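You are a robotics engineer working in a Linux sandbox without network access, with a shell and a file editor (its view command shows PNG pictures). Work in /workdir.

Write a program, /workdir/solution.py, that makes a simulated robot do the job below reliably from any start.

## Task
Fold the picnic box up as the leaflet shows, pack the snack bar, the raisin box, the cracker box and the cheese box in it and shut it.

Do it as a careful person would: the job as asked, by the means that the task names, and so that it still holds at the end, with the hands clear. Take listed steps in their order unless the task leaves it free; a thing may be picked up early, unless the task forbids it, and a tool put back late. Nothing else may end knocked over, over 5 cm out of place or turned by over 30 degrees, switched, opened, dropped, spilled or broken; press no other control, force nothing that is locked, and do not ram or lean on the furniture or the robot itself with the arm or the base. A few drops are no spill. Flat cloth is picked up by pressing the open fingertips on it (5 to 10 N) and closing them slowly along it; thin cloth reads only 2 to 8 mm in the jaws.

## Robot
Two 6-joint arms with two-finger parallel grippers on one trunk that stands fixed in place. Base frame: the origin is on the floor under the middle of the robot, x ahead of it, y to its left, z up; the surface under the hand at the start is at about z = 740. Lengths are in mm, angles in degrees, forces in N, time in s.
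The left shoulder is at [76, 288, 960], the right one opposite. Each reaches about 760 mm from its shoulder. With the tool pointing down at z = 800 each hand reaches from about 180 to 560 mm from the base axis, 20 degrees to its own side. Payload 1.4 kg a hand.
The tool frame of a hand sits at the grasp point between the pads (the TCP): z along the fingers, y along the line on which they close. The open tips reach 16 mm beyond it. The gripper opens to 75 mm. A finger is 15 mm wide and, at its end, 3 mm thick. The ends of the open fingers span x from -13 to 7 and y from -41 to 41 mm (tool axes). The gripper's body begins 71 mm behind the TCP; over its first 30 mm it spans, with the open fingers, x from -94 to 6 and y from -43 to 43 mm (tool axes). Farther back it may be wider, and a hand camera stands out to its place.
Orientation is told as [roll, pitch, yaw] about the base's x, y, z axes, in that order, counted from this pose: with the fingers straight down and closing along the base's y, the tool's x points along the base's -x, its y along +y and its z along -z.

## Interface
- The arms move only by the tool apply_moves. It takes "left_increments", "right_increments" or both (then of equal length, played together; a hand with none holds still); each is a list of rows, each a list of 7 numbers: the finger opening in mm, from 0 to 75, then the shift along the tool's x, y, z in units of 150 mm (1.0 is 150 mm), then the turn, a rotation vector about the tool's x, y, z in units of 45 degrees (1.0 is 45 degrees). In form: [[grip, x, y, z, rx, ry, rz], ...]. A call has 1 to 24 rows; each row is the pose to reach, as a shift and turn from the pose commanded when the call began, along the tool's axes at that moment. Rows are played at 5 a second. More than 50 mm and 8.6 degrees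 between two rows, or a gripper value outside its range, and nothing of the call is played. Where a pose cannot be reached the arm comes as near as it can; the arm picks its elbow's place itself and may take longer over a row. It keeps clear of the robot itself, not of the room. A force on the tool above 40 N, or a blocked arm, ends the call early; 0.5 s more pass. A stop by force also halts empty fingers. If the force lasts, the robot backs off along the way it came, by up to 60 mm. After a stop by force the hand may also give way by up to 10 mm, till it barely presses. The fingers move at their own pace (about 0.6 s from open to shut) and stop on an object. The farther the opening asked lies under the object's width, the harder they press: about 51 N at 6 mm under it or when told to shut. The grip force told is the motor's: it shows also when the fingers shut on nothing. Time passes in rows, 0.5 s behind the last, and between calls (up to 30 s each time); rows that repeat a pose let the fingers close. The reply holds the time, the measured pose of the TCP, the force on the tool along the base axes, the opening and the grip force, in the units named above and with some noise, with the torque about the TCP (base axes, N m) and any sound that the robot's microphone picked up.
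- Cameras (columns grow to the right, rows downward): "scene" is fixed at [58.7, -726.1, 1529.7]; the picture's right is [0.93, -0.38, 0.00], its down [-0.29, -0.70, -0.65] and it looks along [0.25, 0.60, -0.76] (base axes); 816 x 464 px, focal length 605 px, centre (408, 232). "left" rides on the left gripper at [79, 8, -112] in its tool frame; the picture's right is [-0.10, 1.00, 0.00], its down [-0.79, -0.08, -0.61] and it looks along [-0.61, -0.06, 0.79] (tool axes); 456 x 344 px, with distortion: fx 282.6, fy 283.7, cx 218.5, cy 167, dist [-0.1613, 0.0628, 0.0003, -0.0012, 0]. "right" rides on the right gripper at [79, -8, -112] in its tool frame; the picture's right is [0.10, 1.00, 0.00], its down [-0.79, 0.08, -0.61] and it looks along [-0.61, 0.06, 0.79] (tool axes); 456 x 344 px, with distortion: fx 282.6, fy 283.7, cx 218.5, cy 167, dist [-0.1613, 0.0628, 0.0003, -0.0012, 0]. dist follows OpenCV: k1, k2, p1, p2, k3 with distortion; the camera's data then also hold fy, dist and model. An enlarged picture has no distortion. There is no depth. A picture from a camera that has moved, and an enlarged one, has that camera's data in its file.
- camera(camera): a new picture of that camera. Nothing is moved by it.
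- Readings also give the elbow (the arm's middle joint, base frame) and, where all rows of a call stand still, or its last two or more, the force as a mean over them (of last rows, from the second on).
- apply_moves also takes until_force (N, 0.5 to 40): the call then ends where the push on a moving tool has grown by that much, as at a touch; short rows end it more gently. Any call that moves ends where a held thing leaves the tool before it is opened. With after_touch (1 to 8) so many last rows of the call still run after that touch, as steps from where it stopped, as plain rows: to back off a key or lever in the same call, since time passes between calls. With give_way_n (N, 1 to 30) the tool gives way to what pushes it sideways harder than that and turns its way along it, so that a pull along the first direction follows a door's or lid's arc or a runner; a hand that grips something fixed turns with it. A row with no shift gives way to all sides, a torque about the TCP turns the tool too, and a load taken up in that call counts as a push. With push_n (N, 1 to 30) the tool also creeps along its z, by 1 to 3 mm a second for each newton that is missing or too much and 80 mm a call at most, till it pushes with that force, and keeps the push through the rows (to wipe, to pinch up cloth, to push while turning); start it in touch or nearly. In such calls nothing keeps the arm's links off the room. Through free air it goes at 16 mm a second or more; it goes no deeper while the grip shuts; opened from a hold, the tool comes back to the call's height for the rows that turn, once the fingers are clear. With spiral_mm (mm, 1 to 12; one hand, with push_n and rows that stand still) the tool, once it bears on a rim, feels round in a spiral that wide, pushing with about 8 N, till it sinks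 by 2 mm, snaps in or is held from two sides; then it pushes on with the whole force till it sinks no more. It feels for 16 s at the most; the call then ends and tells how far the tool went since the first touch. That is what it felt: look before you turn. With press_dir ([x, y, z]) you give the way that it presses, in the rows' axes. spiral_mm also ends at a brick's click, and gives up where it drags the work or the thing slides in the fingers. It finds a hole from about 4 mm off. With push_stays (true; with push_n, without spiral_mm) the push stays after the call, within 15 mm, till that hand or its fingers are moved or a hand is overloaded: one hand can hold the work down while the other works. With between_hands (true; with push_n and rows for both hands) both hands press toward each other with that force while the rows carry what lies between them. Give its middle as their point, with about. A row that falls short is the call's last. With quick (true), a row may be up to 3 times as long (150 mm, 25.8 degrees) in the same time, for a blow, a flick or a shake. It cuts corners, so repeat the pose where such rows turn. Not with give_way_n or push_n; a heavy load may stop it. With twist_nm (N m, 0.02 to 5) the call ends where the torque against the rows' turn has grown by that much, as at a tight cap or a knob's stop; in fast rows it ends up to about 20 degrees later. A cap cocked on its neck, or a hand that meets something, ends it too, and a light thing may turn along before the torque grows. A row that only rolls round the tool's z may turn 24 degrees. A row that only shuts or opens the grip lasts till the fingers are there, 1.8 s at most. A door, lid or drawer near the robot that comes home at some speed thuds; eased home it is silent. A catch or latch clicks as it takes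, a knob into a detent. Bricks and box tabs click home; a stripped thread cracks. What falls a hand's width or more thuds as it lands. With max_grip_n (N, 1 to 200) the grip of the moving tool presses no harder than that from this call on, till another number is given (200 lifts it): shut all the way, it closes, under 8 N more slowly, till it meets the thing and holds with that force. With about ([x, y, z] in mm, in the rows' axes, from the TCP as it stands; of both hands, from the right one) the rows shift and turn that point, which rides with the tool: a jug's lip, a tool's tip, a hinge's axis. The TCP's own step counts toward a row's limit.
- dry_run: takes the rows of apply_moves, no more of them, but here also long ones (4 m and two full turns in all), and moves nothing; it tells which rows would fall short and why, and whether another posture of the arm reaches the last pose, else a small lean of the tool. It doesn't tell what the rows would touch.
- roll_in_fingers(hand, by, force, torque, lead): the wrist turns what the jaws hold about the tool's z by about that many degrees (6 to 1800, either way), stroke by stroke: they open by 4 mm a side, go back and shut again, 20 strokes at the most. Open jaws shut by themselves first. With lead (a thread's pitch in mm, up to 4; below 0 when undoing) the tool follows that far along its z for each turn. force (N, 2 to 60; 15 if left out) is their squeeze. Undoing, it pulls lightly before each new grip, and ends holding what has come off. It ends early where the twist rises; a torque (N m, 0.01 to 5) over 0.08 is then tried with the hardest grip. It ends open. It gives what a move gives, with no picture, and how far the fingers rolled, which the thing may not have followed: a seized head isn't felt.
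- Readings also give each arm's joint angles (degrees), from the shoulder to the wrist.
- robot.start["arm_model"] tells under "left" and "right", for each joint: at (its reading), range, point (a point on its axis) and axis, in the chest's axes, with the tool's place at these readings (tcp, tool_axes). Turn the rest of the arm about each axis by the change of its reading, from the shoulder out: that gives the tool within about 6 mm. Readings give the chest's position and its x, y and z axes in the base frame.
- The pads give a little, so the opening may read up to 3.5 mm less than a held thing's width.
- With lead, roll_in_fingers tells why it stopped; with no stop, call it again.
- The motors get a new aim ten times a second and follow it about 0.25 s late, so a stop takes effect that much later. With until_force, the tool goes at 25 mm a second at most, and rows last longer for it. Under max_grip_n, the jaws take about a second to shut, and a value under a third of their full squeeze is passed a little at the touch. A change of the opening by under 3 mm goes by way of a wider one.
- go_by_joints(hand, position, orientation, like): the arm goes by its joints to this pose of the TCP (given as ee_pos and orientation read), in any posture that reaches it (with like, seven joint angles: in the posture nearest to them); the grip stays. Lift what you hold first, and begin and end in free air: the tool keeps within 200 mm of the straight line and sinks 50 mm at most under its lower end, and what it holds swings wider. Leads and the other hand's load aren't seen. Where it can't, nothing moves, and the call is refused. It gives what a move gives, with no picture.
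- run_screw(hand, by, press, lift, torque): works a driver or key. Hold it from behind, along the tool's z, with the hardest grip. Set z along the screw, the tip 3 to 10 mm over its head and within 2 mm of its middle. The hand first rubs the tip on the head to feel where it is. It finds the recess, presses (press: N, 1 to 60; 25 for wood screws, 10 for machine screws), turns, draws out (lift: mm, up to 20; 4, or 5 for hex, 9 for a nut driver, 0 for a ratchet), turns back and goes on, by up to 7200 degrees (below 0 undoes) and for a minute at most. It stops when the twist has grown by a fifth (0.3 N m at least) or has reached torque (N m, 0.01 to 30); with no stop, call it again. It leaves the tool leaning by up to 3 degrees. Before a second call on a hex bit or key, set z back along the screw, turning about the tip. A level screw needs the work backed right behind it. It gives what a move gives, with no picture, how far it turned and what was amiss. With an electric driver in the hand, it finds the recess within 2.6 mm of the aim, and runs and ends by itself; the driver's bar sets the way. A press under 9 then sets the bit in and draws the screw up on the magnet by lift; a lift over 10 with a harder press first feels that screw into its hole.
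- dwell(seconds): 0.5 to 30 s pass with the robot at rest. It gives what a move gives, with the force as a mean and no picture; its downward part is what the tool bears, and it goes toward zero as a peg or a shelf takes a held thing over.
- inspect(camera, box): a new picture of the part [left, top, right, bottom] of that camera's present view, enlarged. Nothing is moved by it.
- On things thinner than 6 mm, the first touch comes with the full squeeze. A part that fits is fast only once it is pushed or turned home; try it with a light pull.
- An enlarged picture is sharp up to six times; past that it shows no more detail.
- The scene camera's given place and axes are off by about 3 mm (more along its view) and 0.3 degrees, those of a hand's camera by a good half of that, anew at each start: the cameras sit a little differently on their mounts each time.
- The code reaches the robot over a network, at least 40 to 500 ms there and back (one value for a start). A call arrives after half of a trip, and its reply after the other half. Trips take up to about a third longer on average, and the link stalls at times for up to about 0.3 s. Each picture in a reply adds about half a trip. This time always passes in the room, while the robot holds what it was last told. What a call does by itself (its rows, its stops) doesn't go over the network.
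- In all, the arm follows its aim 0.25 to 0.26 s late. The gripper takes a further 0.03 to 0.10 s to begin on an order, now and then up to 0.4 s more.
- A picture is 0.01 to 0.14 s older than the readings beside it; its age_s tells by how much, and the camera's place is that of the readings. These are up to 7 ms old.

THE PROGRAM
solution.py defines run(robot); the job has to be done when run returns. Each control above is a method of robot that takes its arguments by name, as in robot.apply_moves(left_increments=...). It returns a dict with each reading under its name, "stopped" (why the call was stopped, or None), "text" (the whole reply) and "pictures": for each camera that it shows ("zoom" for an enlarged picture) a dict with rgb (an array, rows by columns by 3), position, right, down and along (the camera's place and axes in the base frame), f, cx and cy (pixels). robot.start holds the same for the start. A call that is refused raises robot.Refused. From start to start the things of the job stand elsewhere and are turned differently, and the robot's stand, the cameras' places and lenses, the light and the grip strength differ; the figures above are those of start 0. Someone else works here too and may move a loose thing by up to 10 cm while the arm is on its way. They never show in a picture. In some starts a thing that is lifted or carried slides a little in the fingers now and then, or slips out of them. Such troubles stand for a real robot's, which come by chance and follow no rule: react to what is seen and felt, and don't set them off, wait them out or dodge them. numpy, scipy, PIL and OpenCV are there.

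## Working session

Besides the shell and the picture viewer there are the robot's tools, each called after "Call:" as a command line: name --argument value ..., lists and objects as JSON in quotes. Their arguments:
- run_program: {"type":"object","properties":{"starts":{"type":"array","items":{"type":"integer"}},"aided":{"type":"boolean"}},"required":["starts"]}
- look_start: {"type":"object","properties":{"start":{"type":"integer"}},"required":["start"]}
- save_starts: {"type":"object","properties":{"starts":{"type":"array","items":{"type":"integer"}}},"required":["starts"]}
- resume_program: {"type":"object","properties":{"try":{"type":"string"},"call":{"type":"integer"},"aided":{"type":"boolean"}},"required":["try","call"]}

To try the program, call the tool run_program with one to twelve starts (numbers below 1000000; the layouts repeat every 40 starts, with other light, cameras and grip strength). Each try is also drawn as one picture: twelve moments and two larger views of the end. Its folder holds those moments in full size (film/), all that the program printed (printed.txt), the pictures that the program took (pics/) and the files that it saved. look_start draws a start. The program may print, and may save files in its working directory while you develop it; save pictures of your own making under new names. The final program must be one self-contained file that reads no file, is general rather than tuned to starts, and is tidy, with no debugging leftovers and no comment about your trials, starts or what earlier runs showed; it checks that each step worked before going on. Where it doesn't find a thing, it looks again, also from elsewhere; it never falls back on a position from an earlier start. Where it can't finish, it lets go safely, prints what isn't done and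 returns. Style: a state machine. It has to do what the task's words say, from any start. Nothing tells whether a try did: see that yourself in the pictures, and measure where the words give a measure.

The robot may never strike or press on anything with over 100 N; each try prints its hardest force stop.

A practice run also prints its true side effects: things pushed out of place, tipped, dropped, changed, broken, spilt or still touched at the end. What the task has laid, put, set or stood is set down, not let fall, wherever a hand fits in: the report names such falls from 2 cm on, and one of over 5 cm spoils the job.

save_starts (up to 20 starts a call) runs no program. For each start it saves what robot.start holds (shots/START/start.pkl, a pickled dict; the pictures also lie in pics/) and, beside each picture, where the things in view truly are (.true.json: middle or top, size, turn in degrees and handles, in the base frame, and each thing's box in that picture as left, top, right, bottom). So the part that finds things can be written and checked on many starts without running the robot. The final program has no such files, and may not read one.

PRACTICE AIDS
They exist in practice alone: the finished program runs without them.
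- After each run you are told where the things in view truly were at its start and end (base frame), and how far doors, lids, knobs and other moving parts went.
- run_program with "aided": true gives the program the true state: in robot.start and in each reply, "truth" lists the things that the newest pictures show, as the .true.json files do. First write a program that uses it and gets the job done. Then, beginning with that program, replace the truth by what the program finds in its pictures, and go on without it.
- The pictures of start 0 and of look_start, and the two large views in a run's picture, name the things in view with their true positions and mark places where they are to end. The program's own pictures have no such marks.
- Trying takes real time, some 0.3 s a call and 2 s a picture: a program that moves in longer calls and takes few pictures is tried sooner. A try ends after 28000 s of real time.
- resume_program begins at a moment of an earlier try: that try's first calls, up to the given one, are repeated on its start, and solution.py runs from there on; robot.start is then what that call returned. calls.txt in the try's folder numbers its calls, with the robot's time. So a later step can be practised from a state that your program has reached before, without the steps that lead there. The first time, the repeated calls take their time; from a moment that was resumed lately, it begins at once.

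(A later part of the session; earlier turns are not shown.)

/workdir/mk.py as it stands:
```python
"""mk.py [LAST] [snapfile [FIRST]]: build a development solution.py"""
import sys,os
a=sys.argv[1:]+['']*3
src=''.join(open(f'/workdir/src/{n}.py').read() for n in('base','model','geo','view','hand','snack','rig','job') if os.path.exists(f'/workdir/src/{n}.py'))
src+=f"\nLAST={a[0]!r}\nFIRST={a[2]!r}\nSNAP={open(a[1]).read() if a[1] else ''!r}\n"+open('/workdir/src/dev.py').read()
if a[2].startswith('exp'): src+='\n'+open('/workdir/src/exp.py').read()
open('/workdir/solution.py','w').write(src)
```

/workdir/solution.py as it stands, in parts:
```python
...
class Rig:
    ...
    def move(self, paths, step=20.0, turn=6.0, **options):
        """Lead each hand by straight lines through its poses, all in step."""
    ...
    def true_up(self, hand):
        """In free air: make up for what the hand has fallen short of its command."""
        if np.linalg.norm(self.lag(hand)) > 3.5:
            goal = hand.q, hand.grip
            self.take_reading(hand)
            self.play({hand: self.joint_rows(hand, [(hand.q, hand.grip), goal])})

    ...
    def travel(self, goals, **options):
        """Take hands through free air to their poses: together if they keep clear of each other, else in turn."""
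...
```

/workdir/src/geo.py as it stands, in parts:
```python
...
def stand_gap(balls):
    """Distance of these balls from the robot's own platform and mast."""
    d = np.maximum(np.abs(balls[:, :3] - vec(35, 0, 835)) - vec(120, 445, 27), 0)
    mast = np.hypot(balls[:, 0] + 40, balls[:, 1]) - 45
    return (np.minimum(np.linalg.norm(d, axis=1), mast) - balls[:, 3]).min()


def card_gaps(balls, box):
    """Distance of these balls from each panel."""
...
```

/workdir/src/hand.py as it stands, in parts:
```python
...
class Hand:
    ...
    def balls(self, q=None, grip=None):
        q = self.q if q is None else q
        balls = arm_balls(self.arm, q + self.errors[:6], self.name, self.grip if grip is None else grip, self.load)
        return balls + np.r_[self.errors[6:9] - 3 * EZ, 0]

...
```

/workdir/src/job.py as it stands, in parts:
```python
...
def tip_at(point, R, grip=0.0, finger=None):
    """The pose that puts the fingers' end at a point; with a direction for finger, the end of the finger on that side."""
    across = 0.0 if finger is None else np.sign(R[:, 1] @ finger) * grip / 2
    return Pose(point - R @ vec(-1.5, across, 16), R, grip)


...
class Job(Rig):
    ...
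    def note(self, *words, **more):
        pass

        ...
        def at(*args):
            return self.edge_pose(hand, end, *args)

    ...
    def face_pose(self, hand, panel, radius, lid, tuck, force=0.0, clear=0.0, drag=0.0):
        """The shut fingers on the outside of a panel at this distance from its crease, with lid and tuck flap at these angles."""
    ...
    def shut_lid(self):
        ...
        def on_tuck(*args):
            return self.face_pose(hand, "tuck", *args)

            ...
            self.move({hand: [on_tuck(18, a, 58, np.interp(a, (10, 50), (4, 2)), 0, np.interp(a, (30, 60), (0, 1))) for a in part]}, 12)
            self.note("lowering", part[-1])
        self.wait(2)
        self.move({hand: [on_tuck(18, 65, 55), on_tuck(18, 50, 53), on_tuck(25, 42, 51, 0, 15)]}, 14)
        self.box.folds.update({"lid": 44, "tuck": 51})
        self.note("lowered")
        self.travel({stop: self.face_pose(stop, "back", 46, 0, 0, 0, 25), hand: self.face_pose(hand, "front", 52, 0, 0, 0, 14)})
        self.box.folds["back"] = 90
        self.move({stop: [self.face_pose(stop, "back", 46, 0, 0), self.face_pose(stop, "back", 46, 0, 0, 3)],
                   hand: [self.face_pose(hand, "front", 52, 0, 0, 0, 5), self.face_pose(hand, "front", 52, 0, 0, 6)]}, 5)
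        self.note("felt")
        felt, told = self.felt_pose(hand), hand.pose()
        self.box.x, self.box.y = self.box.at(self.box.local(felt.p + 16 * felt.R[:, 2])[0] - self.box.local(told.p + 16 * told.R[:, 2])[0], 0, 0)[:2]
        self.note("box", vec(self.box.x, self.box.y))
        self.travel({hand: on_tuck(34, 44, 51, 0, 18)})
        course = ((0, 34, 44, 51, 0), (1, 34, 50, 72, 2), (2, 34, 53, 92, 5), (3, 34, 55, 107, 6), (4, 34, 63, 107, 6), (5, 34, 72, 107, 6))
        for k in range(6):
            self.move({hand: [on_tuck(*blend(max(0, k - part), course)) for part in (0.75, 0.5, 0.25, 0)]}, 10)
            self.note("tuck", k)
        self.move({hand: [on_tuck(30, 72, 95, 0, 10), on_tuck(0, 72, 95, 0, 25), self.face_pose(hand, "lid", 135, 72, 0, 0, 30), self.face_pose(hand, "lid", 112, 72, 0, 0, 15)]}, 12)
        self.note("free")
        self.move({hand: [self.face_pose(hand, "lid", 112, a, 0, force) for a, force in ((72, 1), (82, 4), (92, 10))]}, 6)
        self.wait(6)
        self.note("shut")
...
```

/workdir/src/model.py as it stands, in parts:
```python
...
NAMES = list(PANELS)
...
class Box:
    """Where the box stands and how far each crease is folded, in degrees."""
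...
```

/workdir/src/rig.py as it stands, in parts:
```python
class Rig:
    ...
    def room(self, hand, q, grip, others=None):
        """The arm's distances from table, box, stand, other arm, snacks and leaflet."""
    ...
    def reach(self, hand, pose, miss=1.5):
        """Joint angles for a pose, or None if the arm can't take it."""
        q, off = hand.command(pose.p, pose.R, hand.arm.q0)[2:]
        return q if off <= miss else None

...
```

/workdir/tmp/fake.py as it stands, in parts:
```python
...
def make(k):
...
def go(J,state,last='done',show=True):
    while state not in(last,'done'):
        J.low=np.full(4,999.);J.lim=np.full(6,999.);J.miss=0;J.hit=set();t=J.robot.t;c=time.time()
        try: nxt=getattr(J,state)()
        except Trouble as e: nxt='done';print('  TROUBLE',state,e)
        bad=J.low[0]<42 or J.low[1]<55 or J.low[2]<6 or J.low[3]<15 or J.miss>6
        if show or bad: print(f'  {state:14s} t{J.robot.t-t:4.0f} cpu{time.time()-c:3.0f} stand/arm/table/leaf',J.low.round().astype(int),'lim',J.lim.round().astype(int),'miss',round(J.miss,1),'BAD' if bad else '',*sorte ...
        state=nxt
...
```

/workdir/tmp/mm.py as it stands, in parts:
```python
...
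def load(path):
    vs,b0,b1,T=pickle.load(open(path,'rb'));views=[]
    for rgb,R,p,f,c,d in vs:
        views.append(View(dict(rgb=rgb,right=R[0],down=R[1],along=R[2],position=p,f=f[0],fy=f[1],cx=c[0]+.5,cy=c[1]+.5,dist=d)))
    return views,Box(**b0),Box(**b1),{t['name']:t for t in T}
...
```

```bash
cd /workdir; cat > tmp/l3.py <<'E'
import sys;sys.argv=sys.argv[:1]
exec(open('/workdir/tmp/fake.py').read().split("if __name__")[0])
J=make(36);L,R=J.hands
for x in(385,410,425):
  J.box=Box(x,-2,-1,{n:90 for n in NAMES[1:]});J.box.folds.update(back=90,front=86,lid=44,tuck=51)
  for h,args in((R,('front',52,0,0,0,14)),(R,('front',52,0,0)),(L,('back',46,0,0,0,25)),(R,('tuck',34,44,51,0,18))):
    p=J.face_pose(h,*args);q=J.reach(h,p,9)
    if q is None: print(x,args,None);continue
    b=h.balls(q,0)
    print(x,args,J.room(h,q,0).round()[:3],q.round(),'card',round(card_gaps(b[6:33],J.box).min()), 'ball',np.argmin([stand_gap(b[i:i+1]) for i in range(4,len(b))])+4)
J=make(36);go(J,'clear_table','shut_lid',False);print(vars(J.box))
E
python3 tmp/l3.py
```

```text
385 ('front', 52, 0, 0, 0, 14) [53. 12. 28.] [ 67.  22. 140. -24. 114. -40.] card 28 ball 23
385 ('front', 52, 0, 0) [54. -3. 42.] [ 65.  23. 139. -24. 113. -42.] card 14 ball 23
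385 ('back', 46, 0, 0, 0, 25) [ 54.  31. 209.] [ 25.  61.  56.  51.  45. -57.] card 39 ball 4
385 ('tuck', 34, 44, 51, 0, 18) [183.  26. 174.] [ 46.   8. 109.  30.  76. -42.] card 61 ball 32
410 ('front', 52, 0, 0, 0, 14) [54. 11. 51.] [ 63.  23. 138. -25. 111. -43.] card 27 ball 15
410 ('front', 52, 0, 0) [55. -3. 62.] [ 61.  24. 136. -25. 110. -45.] card 13 ball 16
410 ('back', 46, 0, 0, 0, 25) [ 55.  31. 188.] [ 24.  70.  38.  61.  45. -58.] card 39 ball 4
410 ('tuck', 34, 44, 51, 0, 18) [183.  26. 192.] [ 43.  12. 105.  32.  74. -45.] card 61 ball 32
425 ('front', 52, 0, 0, 0, 14) [54. 11. 62.] [ 60.  25. 136. -25. 110. -45.] card 27 ball 16
425 ('front', 52, 0, 0) [55. -3. 73.] [ 58.  25. 135. -25. 108. -47.] card 13 ball 16
425 ('back', 46, 0, 0, 0, 25) [ 55.  30. 159.] [ 23.  83.  14.  73.  45. -59.] card 37 ball 4
425 ('tuck', 34, 44, 51, 0, 18) [183.  26. 198.] [ 42.  14. 102.  33.  73. -46.] card 61 ball 4
{'x': np.float64(354.6617580818262), 'y': np.float64(-3.1478096571782075), 'yaw': np.float64(0.08068607042260648), 'folds': {'right back ear': 90, 'back': 86, 'left front ear': 90, 'front': 88, 'left back ear': 90, 'right front ear': 90, 'right outer': 90, 'right top': 90, 'right inner': 90, 'left outer': 90, 'left top': 90, 'left inner': 90, 'lid': 0, 'tuck': 52, 'right wing': 90, 'left wing': 90}}
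```

```bash
cd /workdir; python3 mk.py done runs/057_start36/snap_shut_lid_276.txt; python3 -c "import ast;ast.parse(open('solution.py').read())"
```

```text
(no output)
```

Call:
resume_program --try "057_start36" --call 276 --aided true

```text
start 36: the program ran to its end; ended at 619 s after 21 calls; force stops 0; side effects: picnic flap is still touched; picture: runs/060_start36/film.png
truly, at the start (base frame, mm): picnic box middle [418.0, 38.0, 741.0], turned -93.0 degrees; snack bar middle [623.0, 368.0, 750.0], turned 67.0 degrees; picnic box inside top [422.0, 38.0, 743.0], turned -93.0 degrees; raisin box middle [390.0, 379.0, 768.0], turned -180.0 degrees; cracker box middle [508.0, -349.0, 768.0], turned -51.0 degrees; cheese box middle [389.0, -328.0, 765.0], turned 152.0 degrees; picnic box left outer wall middle [425.0, 178.0, 741.0], turned to 0.0 degrees (shut 90.0, open 0.0); picnic box left wall top middle [427.0, 212.0, 741.0], turned to 0.0 degrees (shut 90.0, open 0.0); picnic box left front ear middle [328.0, 177.0, 741.0], turned to -0.0 degrees (shut 90.0, open 0.0); picnic box left inner wall middle [429.0, 247.0, 741.0], turned to 0.0 degrees (shut 90.0, open 0.0); picnic box left back ear middle [522.0, 168.0, 741.0], turned to 0.0 degrees (shut 90.0, open 0.0); picnic box front wall middle [321.0, 43.0, 741.0], turned to 0.0 degrees (shut 90.0, open 0.0); picnic box right front ear middle [315.0, -92.0, 741.0], turned to -0.0 degrees (shut 90.0, open 0.0); picnic box back wall middle [516.0, 33.0, 741.0], turned to -0.0 degrees (shut 90.0, open 0.0); picnic box right outer wall middle [411.0, -102.0, 741.0], turned to 0.0 degrees (shut 90.0, open 0.0); picnic box right wall top middle [409.0, -137.0, 741.0], turned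 to 0.0 degrees (shut 90.0, open 0.0)
truly, at the end (base frame, mm): picnic box middle [441.0, -1.0, 741.0], turned -89.0 degrees; snack bar middle [412.0, 7.0, 753.0], turned -89.0 degrees; raisin box middle [464.0, 54.0, 771.0], turned 179.0 degrees; cracker box middle [468.0, -2.0, 771.0], turned 0.0 degrees; cheese box middle [467.0, -55.0, 768.0], turned -179.0 degrees; picnic box back wall middle [508.0, 1.0, 773.0], turned to 89.6 degrees (shut 90.0, open 0.0); picnic box tuck flap middle [402.0, -2.0, 901.0], turned to 65.6 degrees (shut 90.0, open 0.0); picnic box lid middle [469.0, 0.0, 856.0], turned to 37.8 degrees (shut 90.0, open 0.0); picnic box front wall middle [372.0, -3.0, 773.0], turned to 85.0 degrees (shut 90.0, open 0.0); picnic box left lid wing middle [447.0, 96.0, 843.0], turned to 90.6 degrees (shut 90.0, open 0.0); picnic box right lid wing middle [451.0, -97.0, 843.0], turned to 90.8 degrees (shut 90.0, open 0.0); picnic box left inner wall middle [439.0, 100.0, 773.0], turned to 87.5 degrees (shut 90.0, open 0.0); picnic box left wall top middle [439.0, 104.0, 804.0], turned to 91.8 degrees (shut 90.0, open 0.0); picnic box right wall top middle [444.0, -106.0, 804.0], turned to 92.4 degrees (shut 90.0, open 0.0); picnic box left outer wall middle [439.0, 108.0, 773.0], turned to 89.6 degrees (shut 90.0, open 0.0); picnic box right outer wall middle [444.0, -109.0, 773.0], turned to 89.6 degrees (shut 90.0, open 0.0)
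truly, parts that move: picnic box left outer wall turns from 90 (shut) to 0 (open) degrees: 0 at the start, 0 to 89.6 on the way, 89.6 at the end; picnic box left wall top turns from 90 (shut) to 0 (open) degrees: 0 at the start, 0 to 92.7 on the way, 91.8 at the end; picnic box left front ear turns from 90 (shut) to 0 (open) degrees: -0 at the start, -0 to 89.6 on the way, 89.5 at the end; picnic box left inner wall turns from 90 (shut) to 0 (open) degrees: 0 at the start, 0 to 87.5 on the way, 87.5 at the end; picnic box left back ear turns from 90 (shut) to 0 (open) degrees: 0 at the start, 0 to 0 on the way, 0 at the end; picnic box front wall turns from 90 (shut) to 0 (open) degrees: 0 at the start, 0 to 86.5 on the way, 85 at the end; picnic box right front ear turns from 90 (shut) to 0 (open) degrees: -0 at the start, -0 to -0 on the way, -0 at the end; picnic box back wall turns from 90 (shut) to 0 (open) degrees: -0 at the start, -0 to 91.2 on the way, 89.6 at the end
== shut_lid 276 t 562.0
279 lowering 40 tip [-24, 4, 170] d [-3, -1, -3] a 0 F [2, 1, 3] H 0 | 410 -2 -1 tu52 li38 RW91 LW91 RT93 fr86 LT92 ba91 RO90 LI87
280 lowering 78 tip [-71, 5, 91] d [1, 0, 0] a 0 F [0, -1, 1] H 0 | 410 -2 -1 tu52 fr86 li79 RW91 RT93 LW91 LFE90 LT92 RO90 LI87
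282 lowered tip [-33, 5, 187] d [-1, 0, 0] a 0 F [-3, -2, -1] H 0 | 410 -2 -1 tu51 li46 RW91 LW91 RT93 fr86 LT92 ba91 RO90 LFE90
284 felt tip [-69, 4, 56] d [4, -1, 2] a 1 F [-3, 0, -1] H 0 | 416 -6 1 ba91 fr86 li45 tu51 LW91 LI87 LT92 LFE90 LO90 RW91
284 box [413.7, -11.0] tip [-73, 4, 56] d [4, -1, 2] a 1 F [-3, 0, -1] H 0 | 416 -6 1 ba91 fr86 li45 tu51 LW91 LI87 LT92 LFE90 LO90 RW91
286 tuck 0 tip [-63, 2, 158] d [-7, -3, -2] a 1 F [-1, -1, 3] H 0 | 410 -1 -2 ba91 tu76 li29 LW91 LI87 LT92 RW91 LO90 RT93 fr86
287 tuck 1 tip [-72, 1, 129] d [-7, -3, -4] a 1 F [0, 0, 3] H 0 | 410 0 -2 ba91 tu84 li38 fr86 LW91 RW91 LI87 LT92 LO90 RT93
288 tuck 2 tip [-63, 1, 115] d [-2, -4, -2] a 1 F [-4, -2, 2] H 0 | 411 -1 -2 ba91 tu99 li39 fr86 RW91 LW91 LI87 LT92 LO90 RT93
289 tuck 3 tip [-51, 1, 109] d [4, -4, 1] a 1 F [-5, -3, 1] H 0 | 411 -1 -1 ba91 tu112 li38 fr86 RW91 LW91 LI87 LT92 RT93 LO90
290 tuck 4 tip [-52, 2, 94] d [7, -3, 3] a 2 F [-1, 0, 2] H 0 | 411 -1 -1 ba91 tu115 li45 fr86 RW91 RT93 LW91 LI87 LT92 LO90
291 tuck 5 tip [-53, 2, 77] d [9, -3, 5] a 2 F [-5, -1, 3] H 1 | 411 -1 -1 ba91 tu118 fr86 li54 RW91 RT93 LW91 LI87 LT92 RO90
292 free tip [-40, 5, 117] d [-7, 1, -1] a 1 F [-7, -1, 1] H 0 | 411 -1 -1 ba91 tu111 li25 fr86 RW91 LW91 LI87 LT92 RT93 LO90
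294 shut tip [-62, -8, 54] d [-19, -13, -11] a 5 F [-6, -1, 8] H 0 | 416 -8 4 ba90 fr85 tu106 li58 RW91 RT92 LW91 LFE90 LI88 LT92
295 off tip [-46, 6, 138] d [-2, 1, -1] a 0 F [1, 0, -1] H 1 | 441 -1 1 tu66 ba90 li38 fr85 RW91 LW91 RT92 LT92 RO90 LI88 LO90
297 end tip [-45, 6, 139] d [-2, 1, 0] a 0 F [0, 0, 0] H -1 | 441 -1 1 ba90 tu66 li38 fr85 LW91 RW91 LI88 LT92 RT92 LO90 RO90
== done 297 t 619.2
```

```bash
cd /workdir; cat tmp/g1.py; cat runs/060_start36/calls.txt | tail -22 | cut -c1-150; ls runs/060_start36/film
```

```text
exec(open('/workdir/tmp/fake.py').read().split("if __name__")[0])
import base64,zlib
exec(open('/workdir/src/dev.py').read().split('def run(')[0])
def snap(f):
    n,state,d=pickle.loads(zlib.decompress(base64.b64decode(open(f).read())));job=object.__new__(Job);vars(job).update(unpack(d));job.worker=job.hands[job.worker];return job
if __name__=='__main__':
  J=snap(sys.argv[1]);L=pickle.load(open(os.path.dirname(sys.argv[1])+'/log.pkl','rb'))
  for n,name,r,qs in L:
    if int(sys.argv[2])<=n<=int(sys.argv[3]) and 'left_ee_pos' in r:
        Q=[np.array(r[h.name+'_joint angles'])[[0,1,3,4,5,6]] for h in J.hands];B=[h.balls(q) for h,q in zip(J.hands,Q)];C=[h.balls(q) for h,q in zip(J.hands,qs)]
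        D=np.linalg.norm(B[0][:,None,:3]-B[1][None,:,:3],axis=2)-B[0][:,None,3]-B[1][None,:,3]
        print(n,name[:5],'gap',round(D.min()),np.unravel_index(D.argmin(),D.shape),'card',[(NAMES[card_gaps(b,J.box).argmin()],round(card_gaps(b[:20],J.box).min())) for b in B],[(q-c).round().tolist() for q,c in zip(Q,qs)],r['left_wrist_force'],r['right_wrist_force'])
276 562.0 s apply_moves
277 565.0 s apply_moves
278 566.8 s apply_moves
279 569.6 s apply_moves
280 572.4 s apply_moves
281 575.0 s dwell
282 577.4 s apply_moves
283 581.7 s apply_moves
284 584.1 s apply_moves
285 586.6 s apply_moves
286 588.2 s apply_moves
287 589.8 s apply_moves
288 591.2 s apply_moves
289 592.6 s apply_moves
290 594.0 s apply_moves
291 595.4 s apply_moves
292 598.9 s apply_moves
293 601.7 s apply_moves
294 608.3 s dwell
295 610.6 s apply_moves
296 619.2 s dwell
297 619.3 s camera
00_561s.png
01_561s.png
02_591s.png
03_591s.png
04_591s.png
05_591s.png
06_619s.png
07_619s.png
08_619s.png
09_619s.png
10_619s.png
11_619s.png
```

View /workdir/runs/060_start36/film.png

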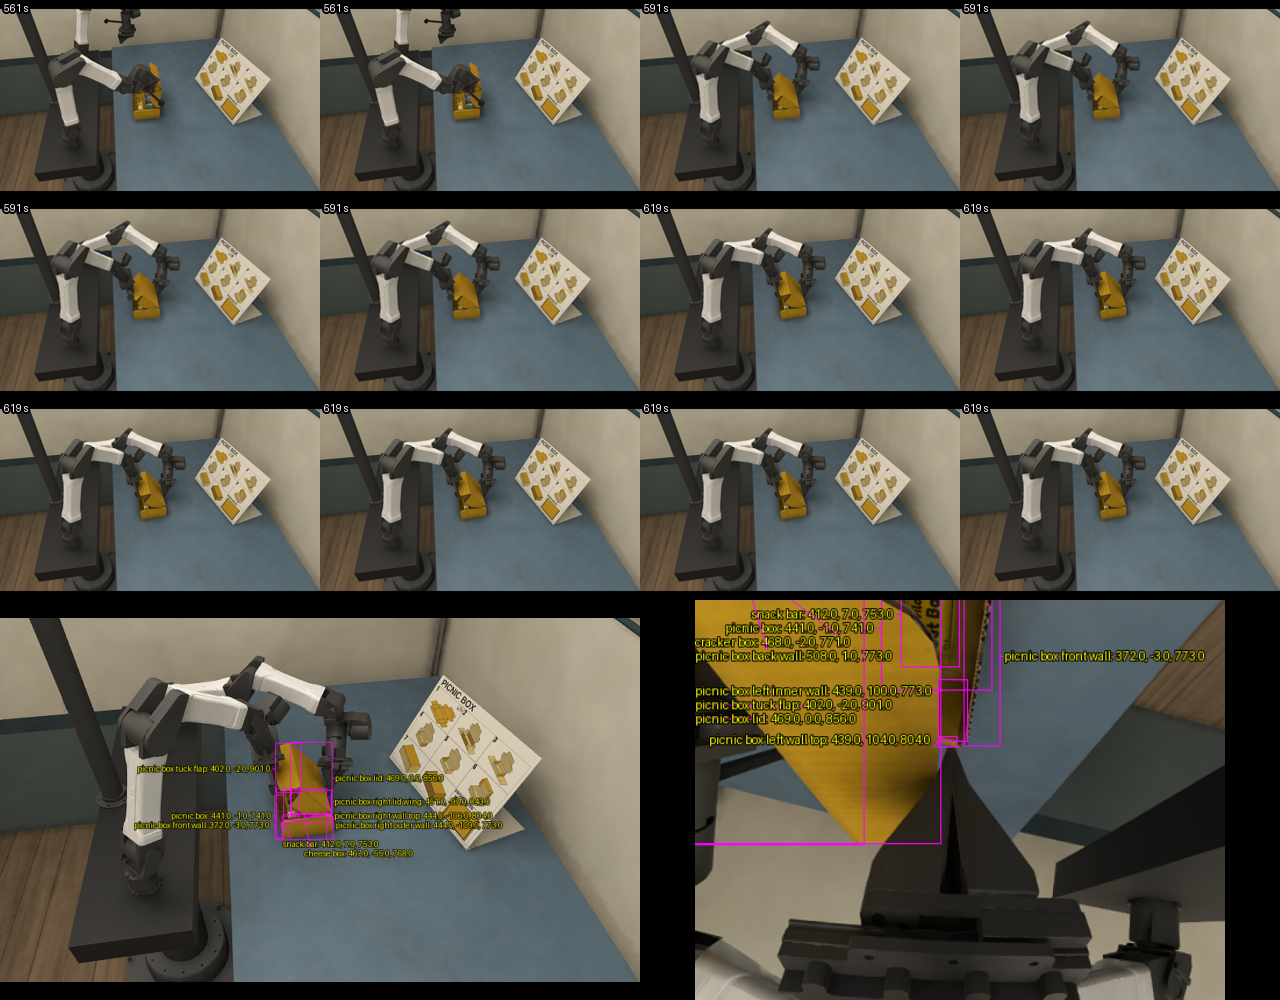

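```bash
cd /workdir; cat > tmp/tr.py <<'E'
"""tr.py rundir c0 c1: truth folds per call"""
import sys,pickle,numpy as np
L=pickle.load(open(sys.argv[1]+'/log.pkl','rb'))
for n,name,r,qs in L:
    if int(sys.argv[2])<=n<=int(sys.argv[3]) and 'truth' in r and 'left_ee_pos' in r:
        T={t['name']:t for t in r['truth']};b=T.get('picnic box')
        print(n,name[:5],b and (b['centre'][:2],b['yaw']+90),{k[11:]:t['now'] for k,t in T.items() if 'now' in t and (len(sys.argv)<5 or any(w in k for w in sys.argv[4:]))},'L',np.round(r['left_ee_pos']),r['left_wrist_force'],'R',np.round(r['right_ee_pos']),r['right_wrist_force'])
E
python3 tmp/tr.py runs/060_start36 281 292 'box lid' tuck
```

```text
281 dwell ([410.0, -2.0], -1.0) {'tuck flap': 51.6, 'lid': 78.7} L [314. 463. 901.] [0.7, 0.0, -0.7] R [331.  -1. 849.] [-0.2, -1.4, 2.9]
282 apply ([410.0, -2.0], -1.0) {'tuck flap': 51.4, 'lid': 45.8} L [314. 463. 901.] [0.7, 0.0, -0.3] R [374.  -4. 948.] [-3.6, -2.6, -1.2]
283 apply ([410.0, -2.0], -1.0) {'tuck flap': 51.4, 'lid': 45.8} L [516.   2. 795.] [6.4, -1.4, -0.8] R [308.   1. 808.] [0.3, -1.5, 1.7]
284 apply ([416.0, -6.0], 1.0) {'lid': 44.9, 'tuck flap': 51.4} L [492.   2. 795.] [-5.0, 2.3, -0.4] R [326.  -2. 810.] [-3.9, -0.5, -1.5]
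285 apply ([410.0, -1.0], -2.0) {'tuck flap': 61.5, 'lid': 27.8} L [487.   2. 795.] [-5.7, 2.9, 0.1] R [348.  -6. 935.] [-5.0, -3.8, -0.4]
286 apply ([410.0, -1.0], -2.0) {'tuck flap': 75.5, 'lid': 29.0} L [487.   2. 795.] [-1.0, 2.7, 0.0] R [348.  -6. 918.] [-1.0, -1.2, 3.1]
287 apply ([410.0, 0.0], -2.0) {'tuck flap': 84.2, 'lid': 38.2} L [488.   2. 795.] [-1.5, 2.3, -0.2] R [336.  -5. 889.] [-0.7, -0.8, 3.0]
288 apply ([411.0, -1.0], -2.0) {'tuck flap': 99.1, 'lid': 39.4} L [488.   2. 795.] [-1.0, 0.9, -0.2] R [343.  -4. 874.] [-4.0, -2.8, 2.2]
289 apply ([411.0, -1.0], -1.0) {'tuck flap': 111.6, 'lid': 38.5} L [488.   2. 795.] [-0.9, 1.2, -0.1] R [354.  -5. 867.] [-5.0, -3.1, 1.9]
290 apply ([411.0, -1.0], -1.0) {'tuck flap': 115.0, 'lid': 44.9} L [488.   2. 795.] [-0.6, 1.0, -0.1] R [351.  -4. 852.] [-1.1, -0.5, 2.1]
291 apply ([411.0, -1.0], -1.0) {'tuck flap': 117.8, 'lid': 53.5} L [488.   2. 795.] [0.0, 0.8, 1.4] R [350.  -4. 834.] [-5.6, -1.8, 3.1]
292 apply ([411.0, -1.0], -1.0) {'tuck flap': 110.9, 'lid': 25.2} L [488.   2. 795.] [-0.7, 1.5, -0.3] R [371.  -2. 877.] [-7.2, -1.9, 1.1]
```

```bash
cd /workdir
python3 - <<'E'
s=open('src/job.py').read()
s=s.replace('''self.face_pose(stop, "back", 46, 0, 0, 3)],''','''self.face_pose(stop, "back", 46, 0, 0, 0, -4)],''').replace('''self.face_pose(hand, "front", 52, 0, 0, 6)]}, 5)''','''self.face_pose(hand, "front", 52, 0, 0, 4)]}, 5)''')
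s=s.replace('''        self.travel({hand: on_tuck(34, 44, 51, 0, 18)})
''','''        self.move({hand: [self.face_pose(hand, "front", 60, 0, 0, 0, 22), tip_at(self.box.at(-108, 0, 175), on_tuck(0, 90, 60).R), on_tuck(34, 45, 51, 0, 22)]}, 25)
        self.true_up(hand)
        self.note("over")
''').replace("course = ((0, 34, 44, 51, 0), (1, 34, 50, 72, 2), (2, 34, 53, 92, 5), (3, 34, 55, 107, 6), (4, 34, 63, 107, 6), (5, 34, 72, 107, 6))","course = ((0, 34, 45, 51, 0), (1, 34, 50, 72, 2), (2, 34, 53, 92, 4), (3, 34, 55, 106, 5), (4, 34, 63, 106, 4), (5, 34, 72, 106, 4))")
open('src/job.py','w').write(s)
E
python3 mk.py done runs/057_start36/snap_shut_lid_276.txt; python3 -c "import ast;ast.parse(open('solution.py').read())"
```

```text
(no output)
```

Call:
resume_program --try "057_start36" --call 276 --aided true

```text
start 36: the program ran to its end; ended at 619 s after 21 calls; force stops 0; side effects: picnic flap is still touched; picture: runs/061_start36/film.png
truly, at the start (base frame, mm): picnic box middle [418.0, 38.0, 741.0], turned -93.0 degrees; snack bar middle [623.0, 368.0, 750.0], turned 67.0 degrees; picnic box inside top [422.0, 38.0, 743.0], turned -93.0 degrees; raisin box middle [390.0, 379.0, 768.0], turned -180.0 degrees; cracker box middle [508.0, -349.0, 768.0], turned -51.0 degrees; cheese box middle [389.0, -328.0, 765.0], turned 152.0 degrees; picnic box left outer wall middle [425.0, 178.0, 741.0], turned to 0.0 degrees (shut 90.0, open 0.0); picnic box left wall top middle [427.0, 212.0, 741.0], turned to 0.0 degrees (shut 90.0, open 0.0); picnic box left front ear middle [328.0, 177.0, 741.0], turned to -0.0 degrees (shut 90.0, open 0.0); picnic box left inner wall middle [429.0, 247.0, 741.0], turned to 0.0 degrees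 (shut 90.0, open 0.0); picnic box left back ear middle [522.0, 168.0, 741.0], turned to 0.0 degrees (shut 90.0, open 0.0); picnic box front wall middle [321.0, 43.0, 741.0], turned to 0.0 degrees (shut 90.0, open 0.0); picnic box right front ear middle [315.0, -92.0, 741.0], turned to -0.0 degrees (shut 90.0, open 0.0); picnic box back wall middle [516.0, 33.0, 741.0], turned to -0.0 degrees (shut 90.0, open 0.0); picnic box right outer wall middle [411.0, -102.0, 741.0], turned to 0.0 degrees (shut 90.0, open 0.0); picnic box right wall top middle [409.0, -137.0, 741.0], turned to 0.0 degrees (shut 90.0, open 0.0)
truly, at the end (base frame, mm): picnic box middle [423.0, -7.0, 741.0], turned -88.0 degrees; snack bar middle [395.0, 2.0, 753.0], turned -88.0 degrees; raisin box middle [446.0, 50.0, 771.0], turned 179.0 degrees; cracker box middle [451.0, -7.0, 771.0], turned 1.0 degrees; picnic box tuck flap middle [350.0, -10.0, 877.0], turned to 19.1 degrees (shut 90.0, open 0.0); picnic box back wall middle [489.0, -4.0, 773.0], turned to 91.2 degrees (shut 90.0, open 0.0); picnic box lid middle [433.0, -6.0, 838.0], turned to 58.0 degrees (shut 90.0, open 0.0); picnic box front wall middle [355.0, -10.0, 773.0], turned to 86.0 degrees (shut 90.0, open 0.0); picnic box left lid wing middle [415.0, 90.0, 818.0], turned to 90.6 degrees (shut 90.0, open 0.0); picnic box right lid wing middle [423.0, -103.0, 818.0], turned to 90.8 degrees (shut 90.0, open 0.0); picnic box left wall top middle [419.0, 98.0, 804.0], turned to 92.0 degrees (shut 90.0, open 0.0); picnic box right wall top middle [428.0, -112.0, 804.0], turned to 92.6 degrees (shut 90.0, open 0.0); picnic box left outer wall middle [419.0, 102.0, 773.0], turned to 89.6 degrees (shut 90.0, open 0.0); picnic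 box right outer wall middle [428.0, -115.0, 773.0], turned to 89.6 degrees (shut 90.0, open 0.0); leaflet middle [892.0, -1.0, 873.0], turned -76.0 degrees
truly, parts that move: picnic box left outer wall turns from 90 (shut) to 0 (open) degrees: 0 at the start, 0 to 89.6 on the way, 89.6 at the end; picnic box left wall top turns from 90 (shut) to 0 (open) degrees: 0 at the start, 0 to 92.7 on the way, 92 at the end; picnic box left front ear turns from 90 (shut) to 0 (open) degrees: -0 at the start, -0 to 89.6 on the way, 89.6 at the end; picnic box left inner wall turns from 90 (shut) to 0 (open) degrees: 0 at the start, 0 to 87.4 on the way, 87.4 at the end; picnic box left back ear turns from 90 (shut) to 0 (open) degrees: 0 at the start, 0 to 0 on the way, 0 at the end; picnic box front wall turns from 90 (shut) to 0 (open) degrees: 0 at the start, 0 to 87.6 on the way, 86 at the end; picnic box right front ear turns from 90 (shut) to 0 (open) degrees: -0 at the start, -0 to -0 on the way, -0 at the end; picnic box back wall turns from 90 (shut) to 0 (open) degrees: -0 at the start, -0 to 91.2 on the way, 91.2 at the end
== shut_lid 276 t 562.0
279 lowering 40 tip [-24, 4, 170] d [-3, -1, -3] a 0 F [1, 0, 3] H 0 | 410 -2 -1 tu52 li38 RW91 LW91 RT93 fr86 LT92 ba91 RO90 LI87
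280 lowering 78 tip [-71, 4, 91] d [1, -1, 0] a 0 F [0, 0, 2] H 0 | 410 -2 -1 tu52 fr86 li79 RW91 RT93 LW91 LFE90 LT92 RO90 LI87
282 lowered tip [-33, 5, 188] d [-1, 0, 1] a 0 F [-1, 0, -1] H 0 | 410 -2 -1 tu51 li46 RW91 LW91 RT93 fr86 LT92 ba91 RO90 LFE90
284 felt tip [-72, 4, 54] d [2, -1, 0] a 0 F [-2, -2, 1] H 0 | 414 -6 3 ba91 fr87 li45 tu51 LI87 LFE90 LW91 LT92 LO90 RW91
284 box [411.5, -11.0] tip [-73, 4, 54] d [2, -1, 0] a 0 F [-2, -2, 1] H 0 | 414 -6 3 ba91 fr87 li45 tu51 LI87 LFE90 LW91 LT92 LO90 RW91
285 over tip [-60, 5, 179] d [0, 0, 0] a 0 F [-3, -3, -1] H 0 | 414 -6 2 ba91 tu51 li45 LW91 LI87 LT92 LO90 RW91 RT93 RO90
286 tuck 0 tip [-58, 4, 158] d [-1, 0, 1] a 0 F [0, 0, 1] H 0 | 414 -6 2 tu51 ba91 li45 LW91 LI87 LT92 LO90 RW91 RT93 fr87
287 tuck 1 tip [-69, 3, 131] d [-3, -2, -2] a 0 F [2, 1, 1] H -1 | 414 -6 2 tu56 ba91 li55 fr87 LW91 LI87 LT92 LO90 RW91 RT93
288 tuck 2 tip [-66, 2, 114] d [-5, -3, -3] a 1 F [0, 2, 1] H 0 | 417 -6 3 tu73 ba91 li60 fr87 LW91 LI87 LT92 LO90 RW91 RT93
289 tuck 3 tip [-59, 2, 106] d [-3, -3, -2] a 1 F [-4, -1, 2] H 0 | 422 -7 3 tu84 ba91 li62 fr87 LW91 LI87 LT92 LO90 RW91 RT93 LFE90
290 tuck 4 tip [-62, 3, 90] d [-2, -2, -1] a 1 F [-5, 0, 3] H 0 | 422 -7 3 tu84 ba91 fr87 li68 LW91 LI87 LT92 LO90 RW91 LFE90 RT93
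291 tuck 5 tip [-64, 3, 72] d [-1, -2, 0] a 0 F [-4, 1, 4] H -1 | 423 -7 2 tu81 ba91 fr88 li76 LW91 LI87 LT92 LFE90 LO90 RW91 RT93
292 free tip [-49, 5, 116] d [-16, 0, -2] a 3 F [-7, -2, 2] H -1 | 423 -7 2 ba91 tu55 li67 fr88 LW91 LI87 LT92 LO90 RW91 RT93 RO90
294 shut tip [-58, 1, 65] d [-14, -4, 0] a 3 F [-6, -7, 26] H 0 | 423 -7 2 ba91 tu4 fr86 li88 LW91 LI87 LT92 LFE90 RW91 RT93 LO90
295 off tip [-44, 6, 138] d [-1, 1, -1] a 0 F [0, 0, -1] H 2 | 423 -7 2 tu19 ba91 li58 fr86 LW91 RW91 LT92 RT93 LI87 RO90 LFE90
297 end tip [-44, 6, 139] d [-1, 1, 0] a 0 F [0, 0, -1] H 1 | 423 -7 2 tu19 ba91 li58 fr86 LW91 RW91 LT92 LI87 RT93 LO90 RO90
== done 297 t 618.8
```

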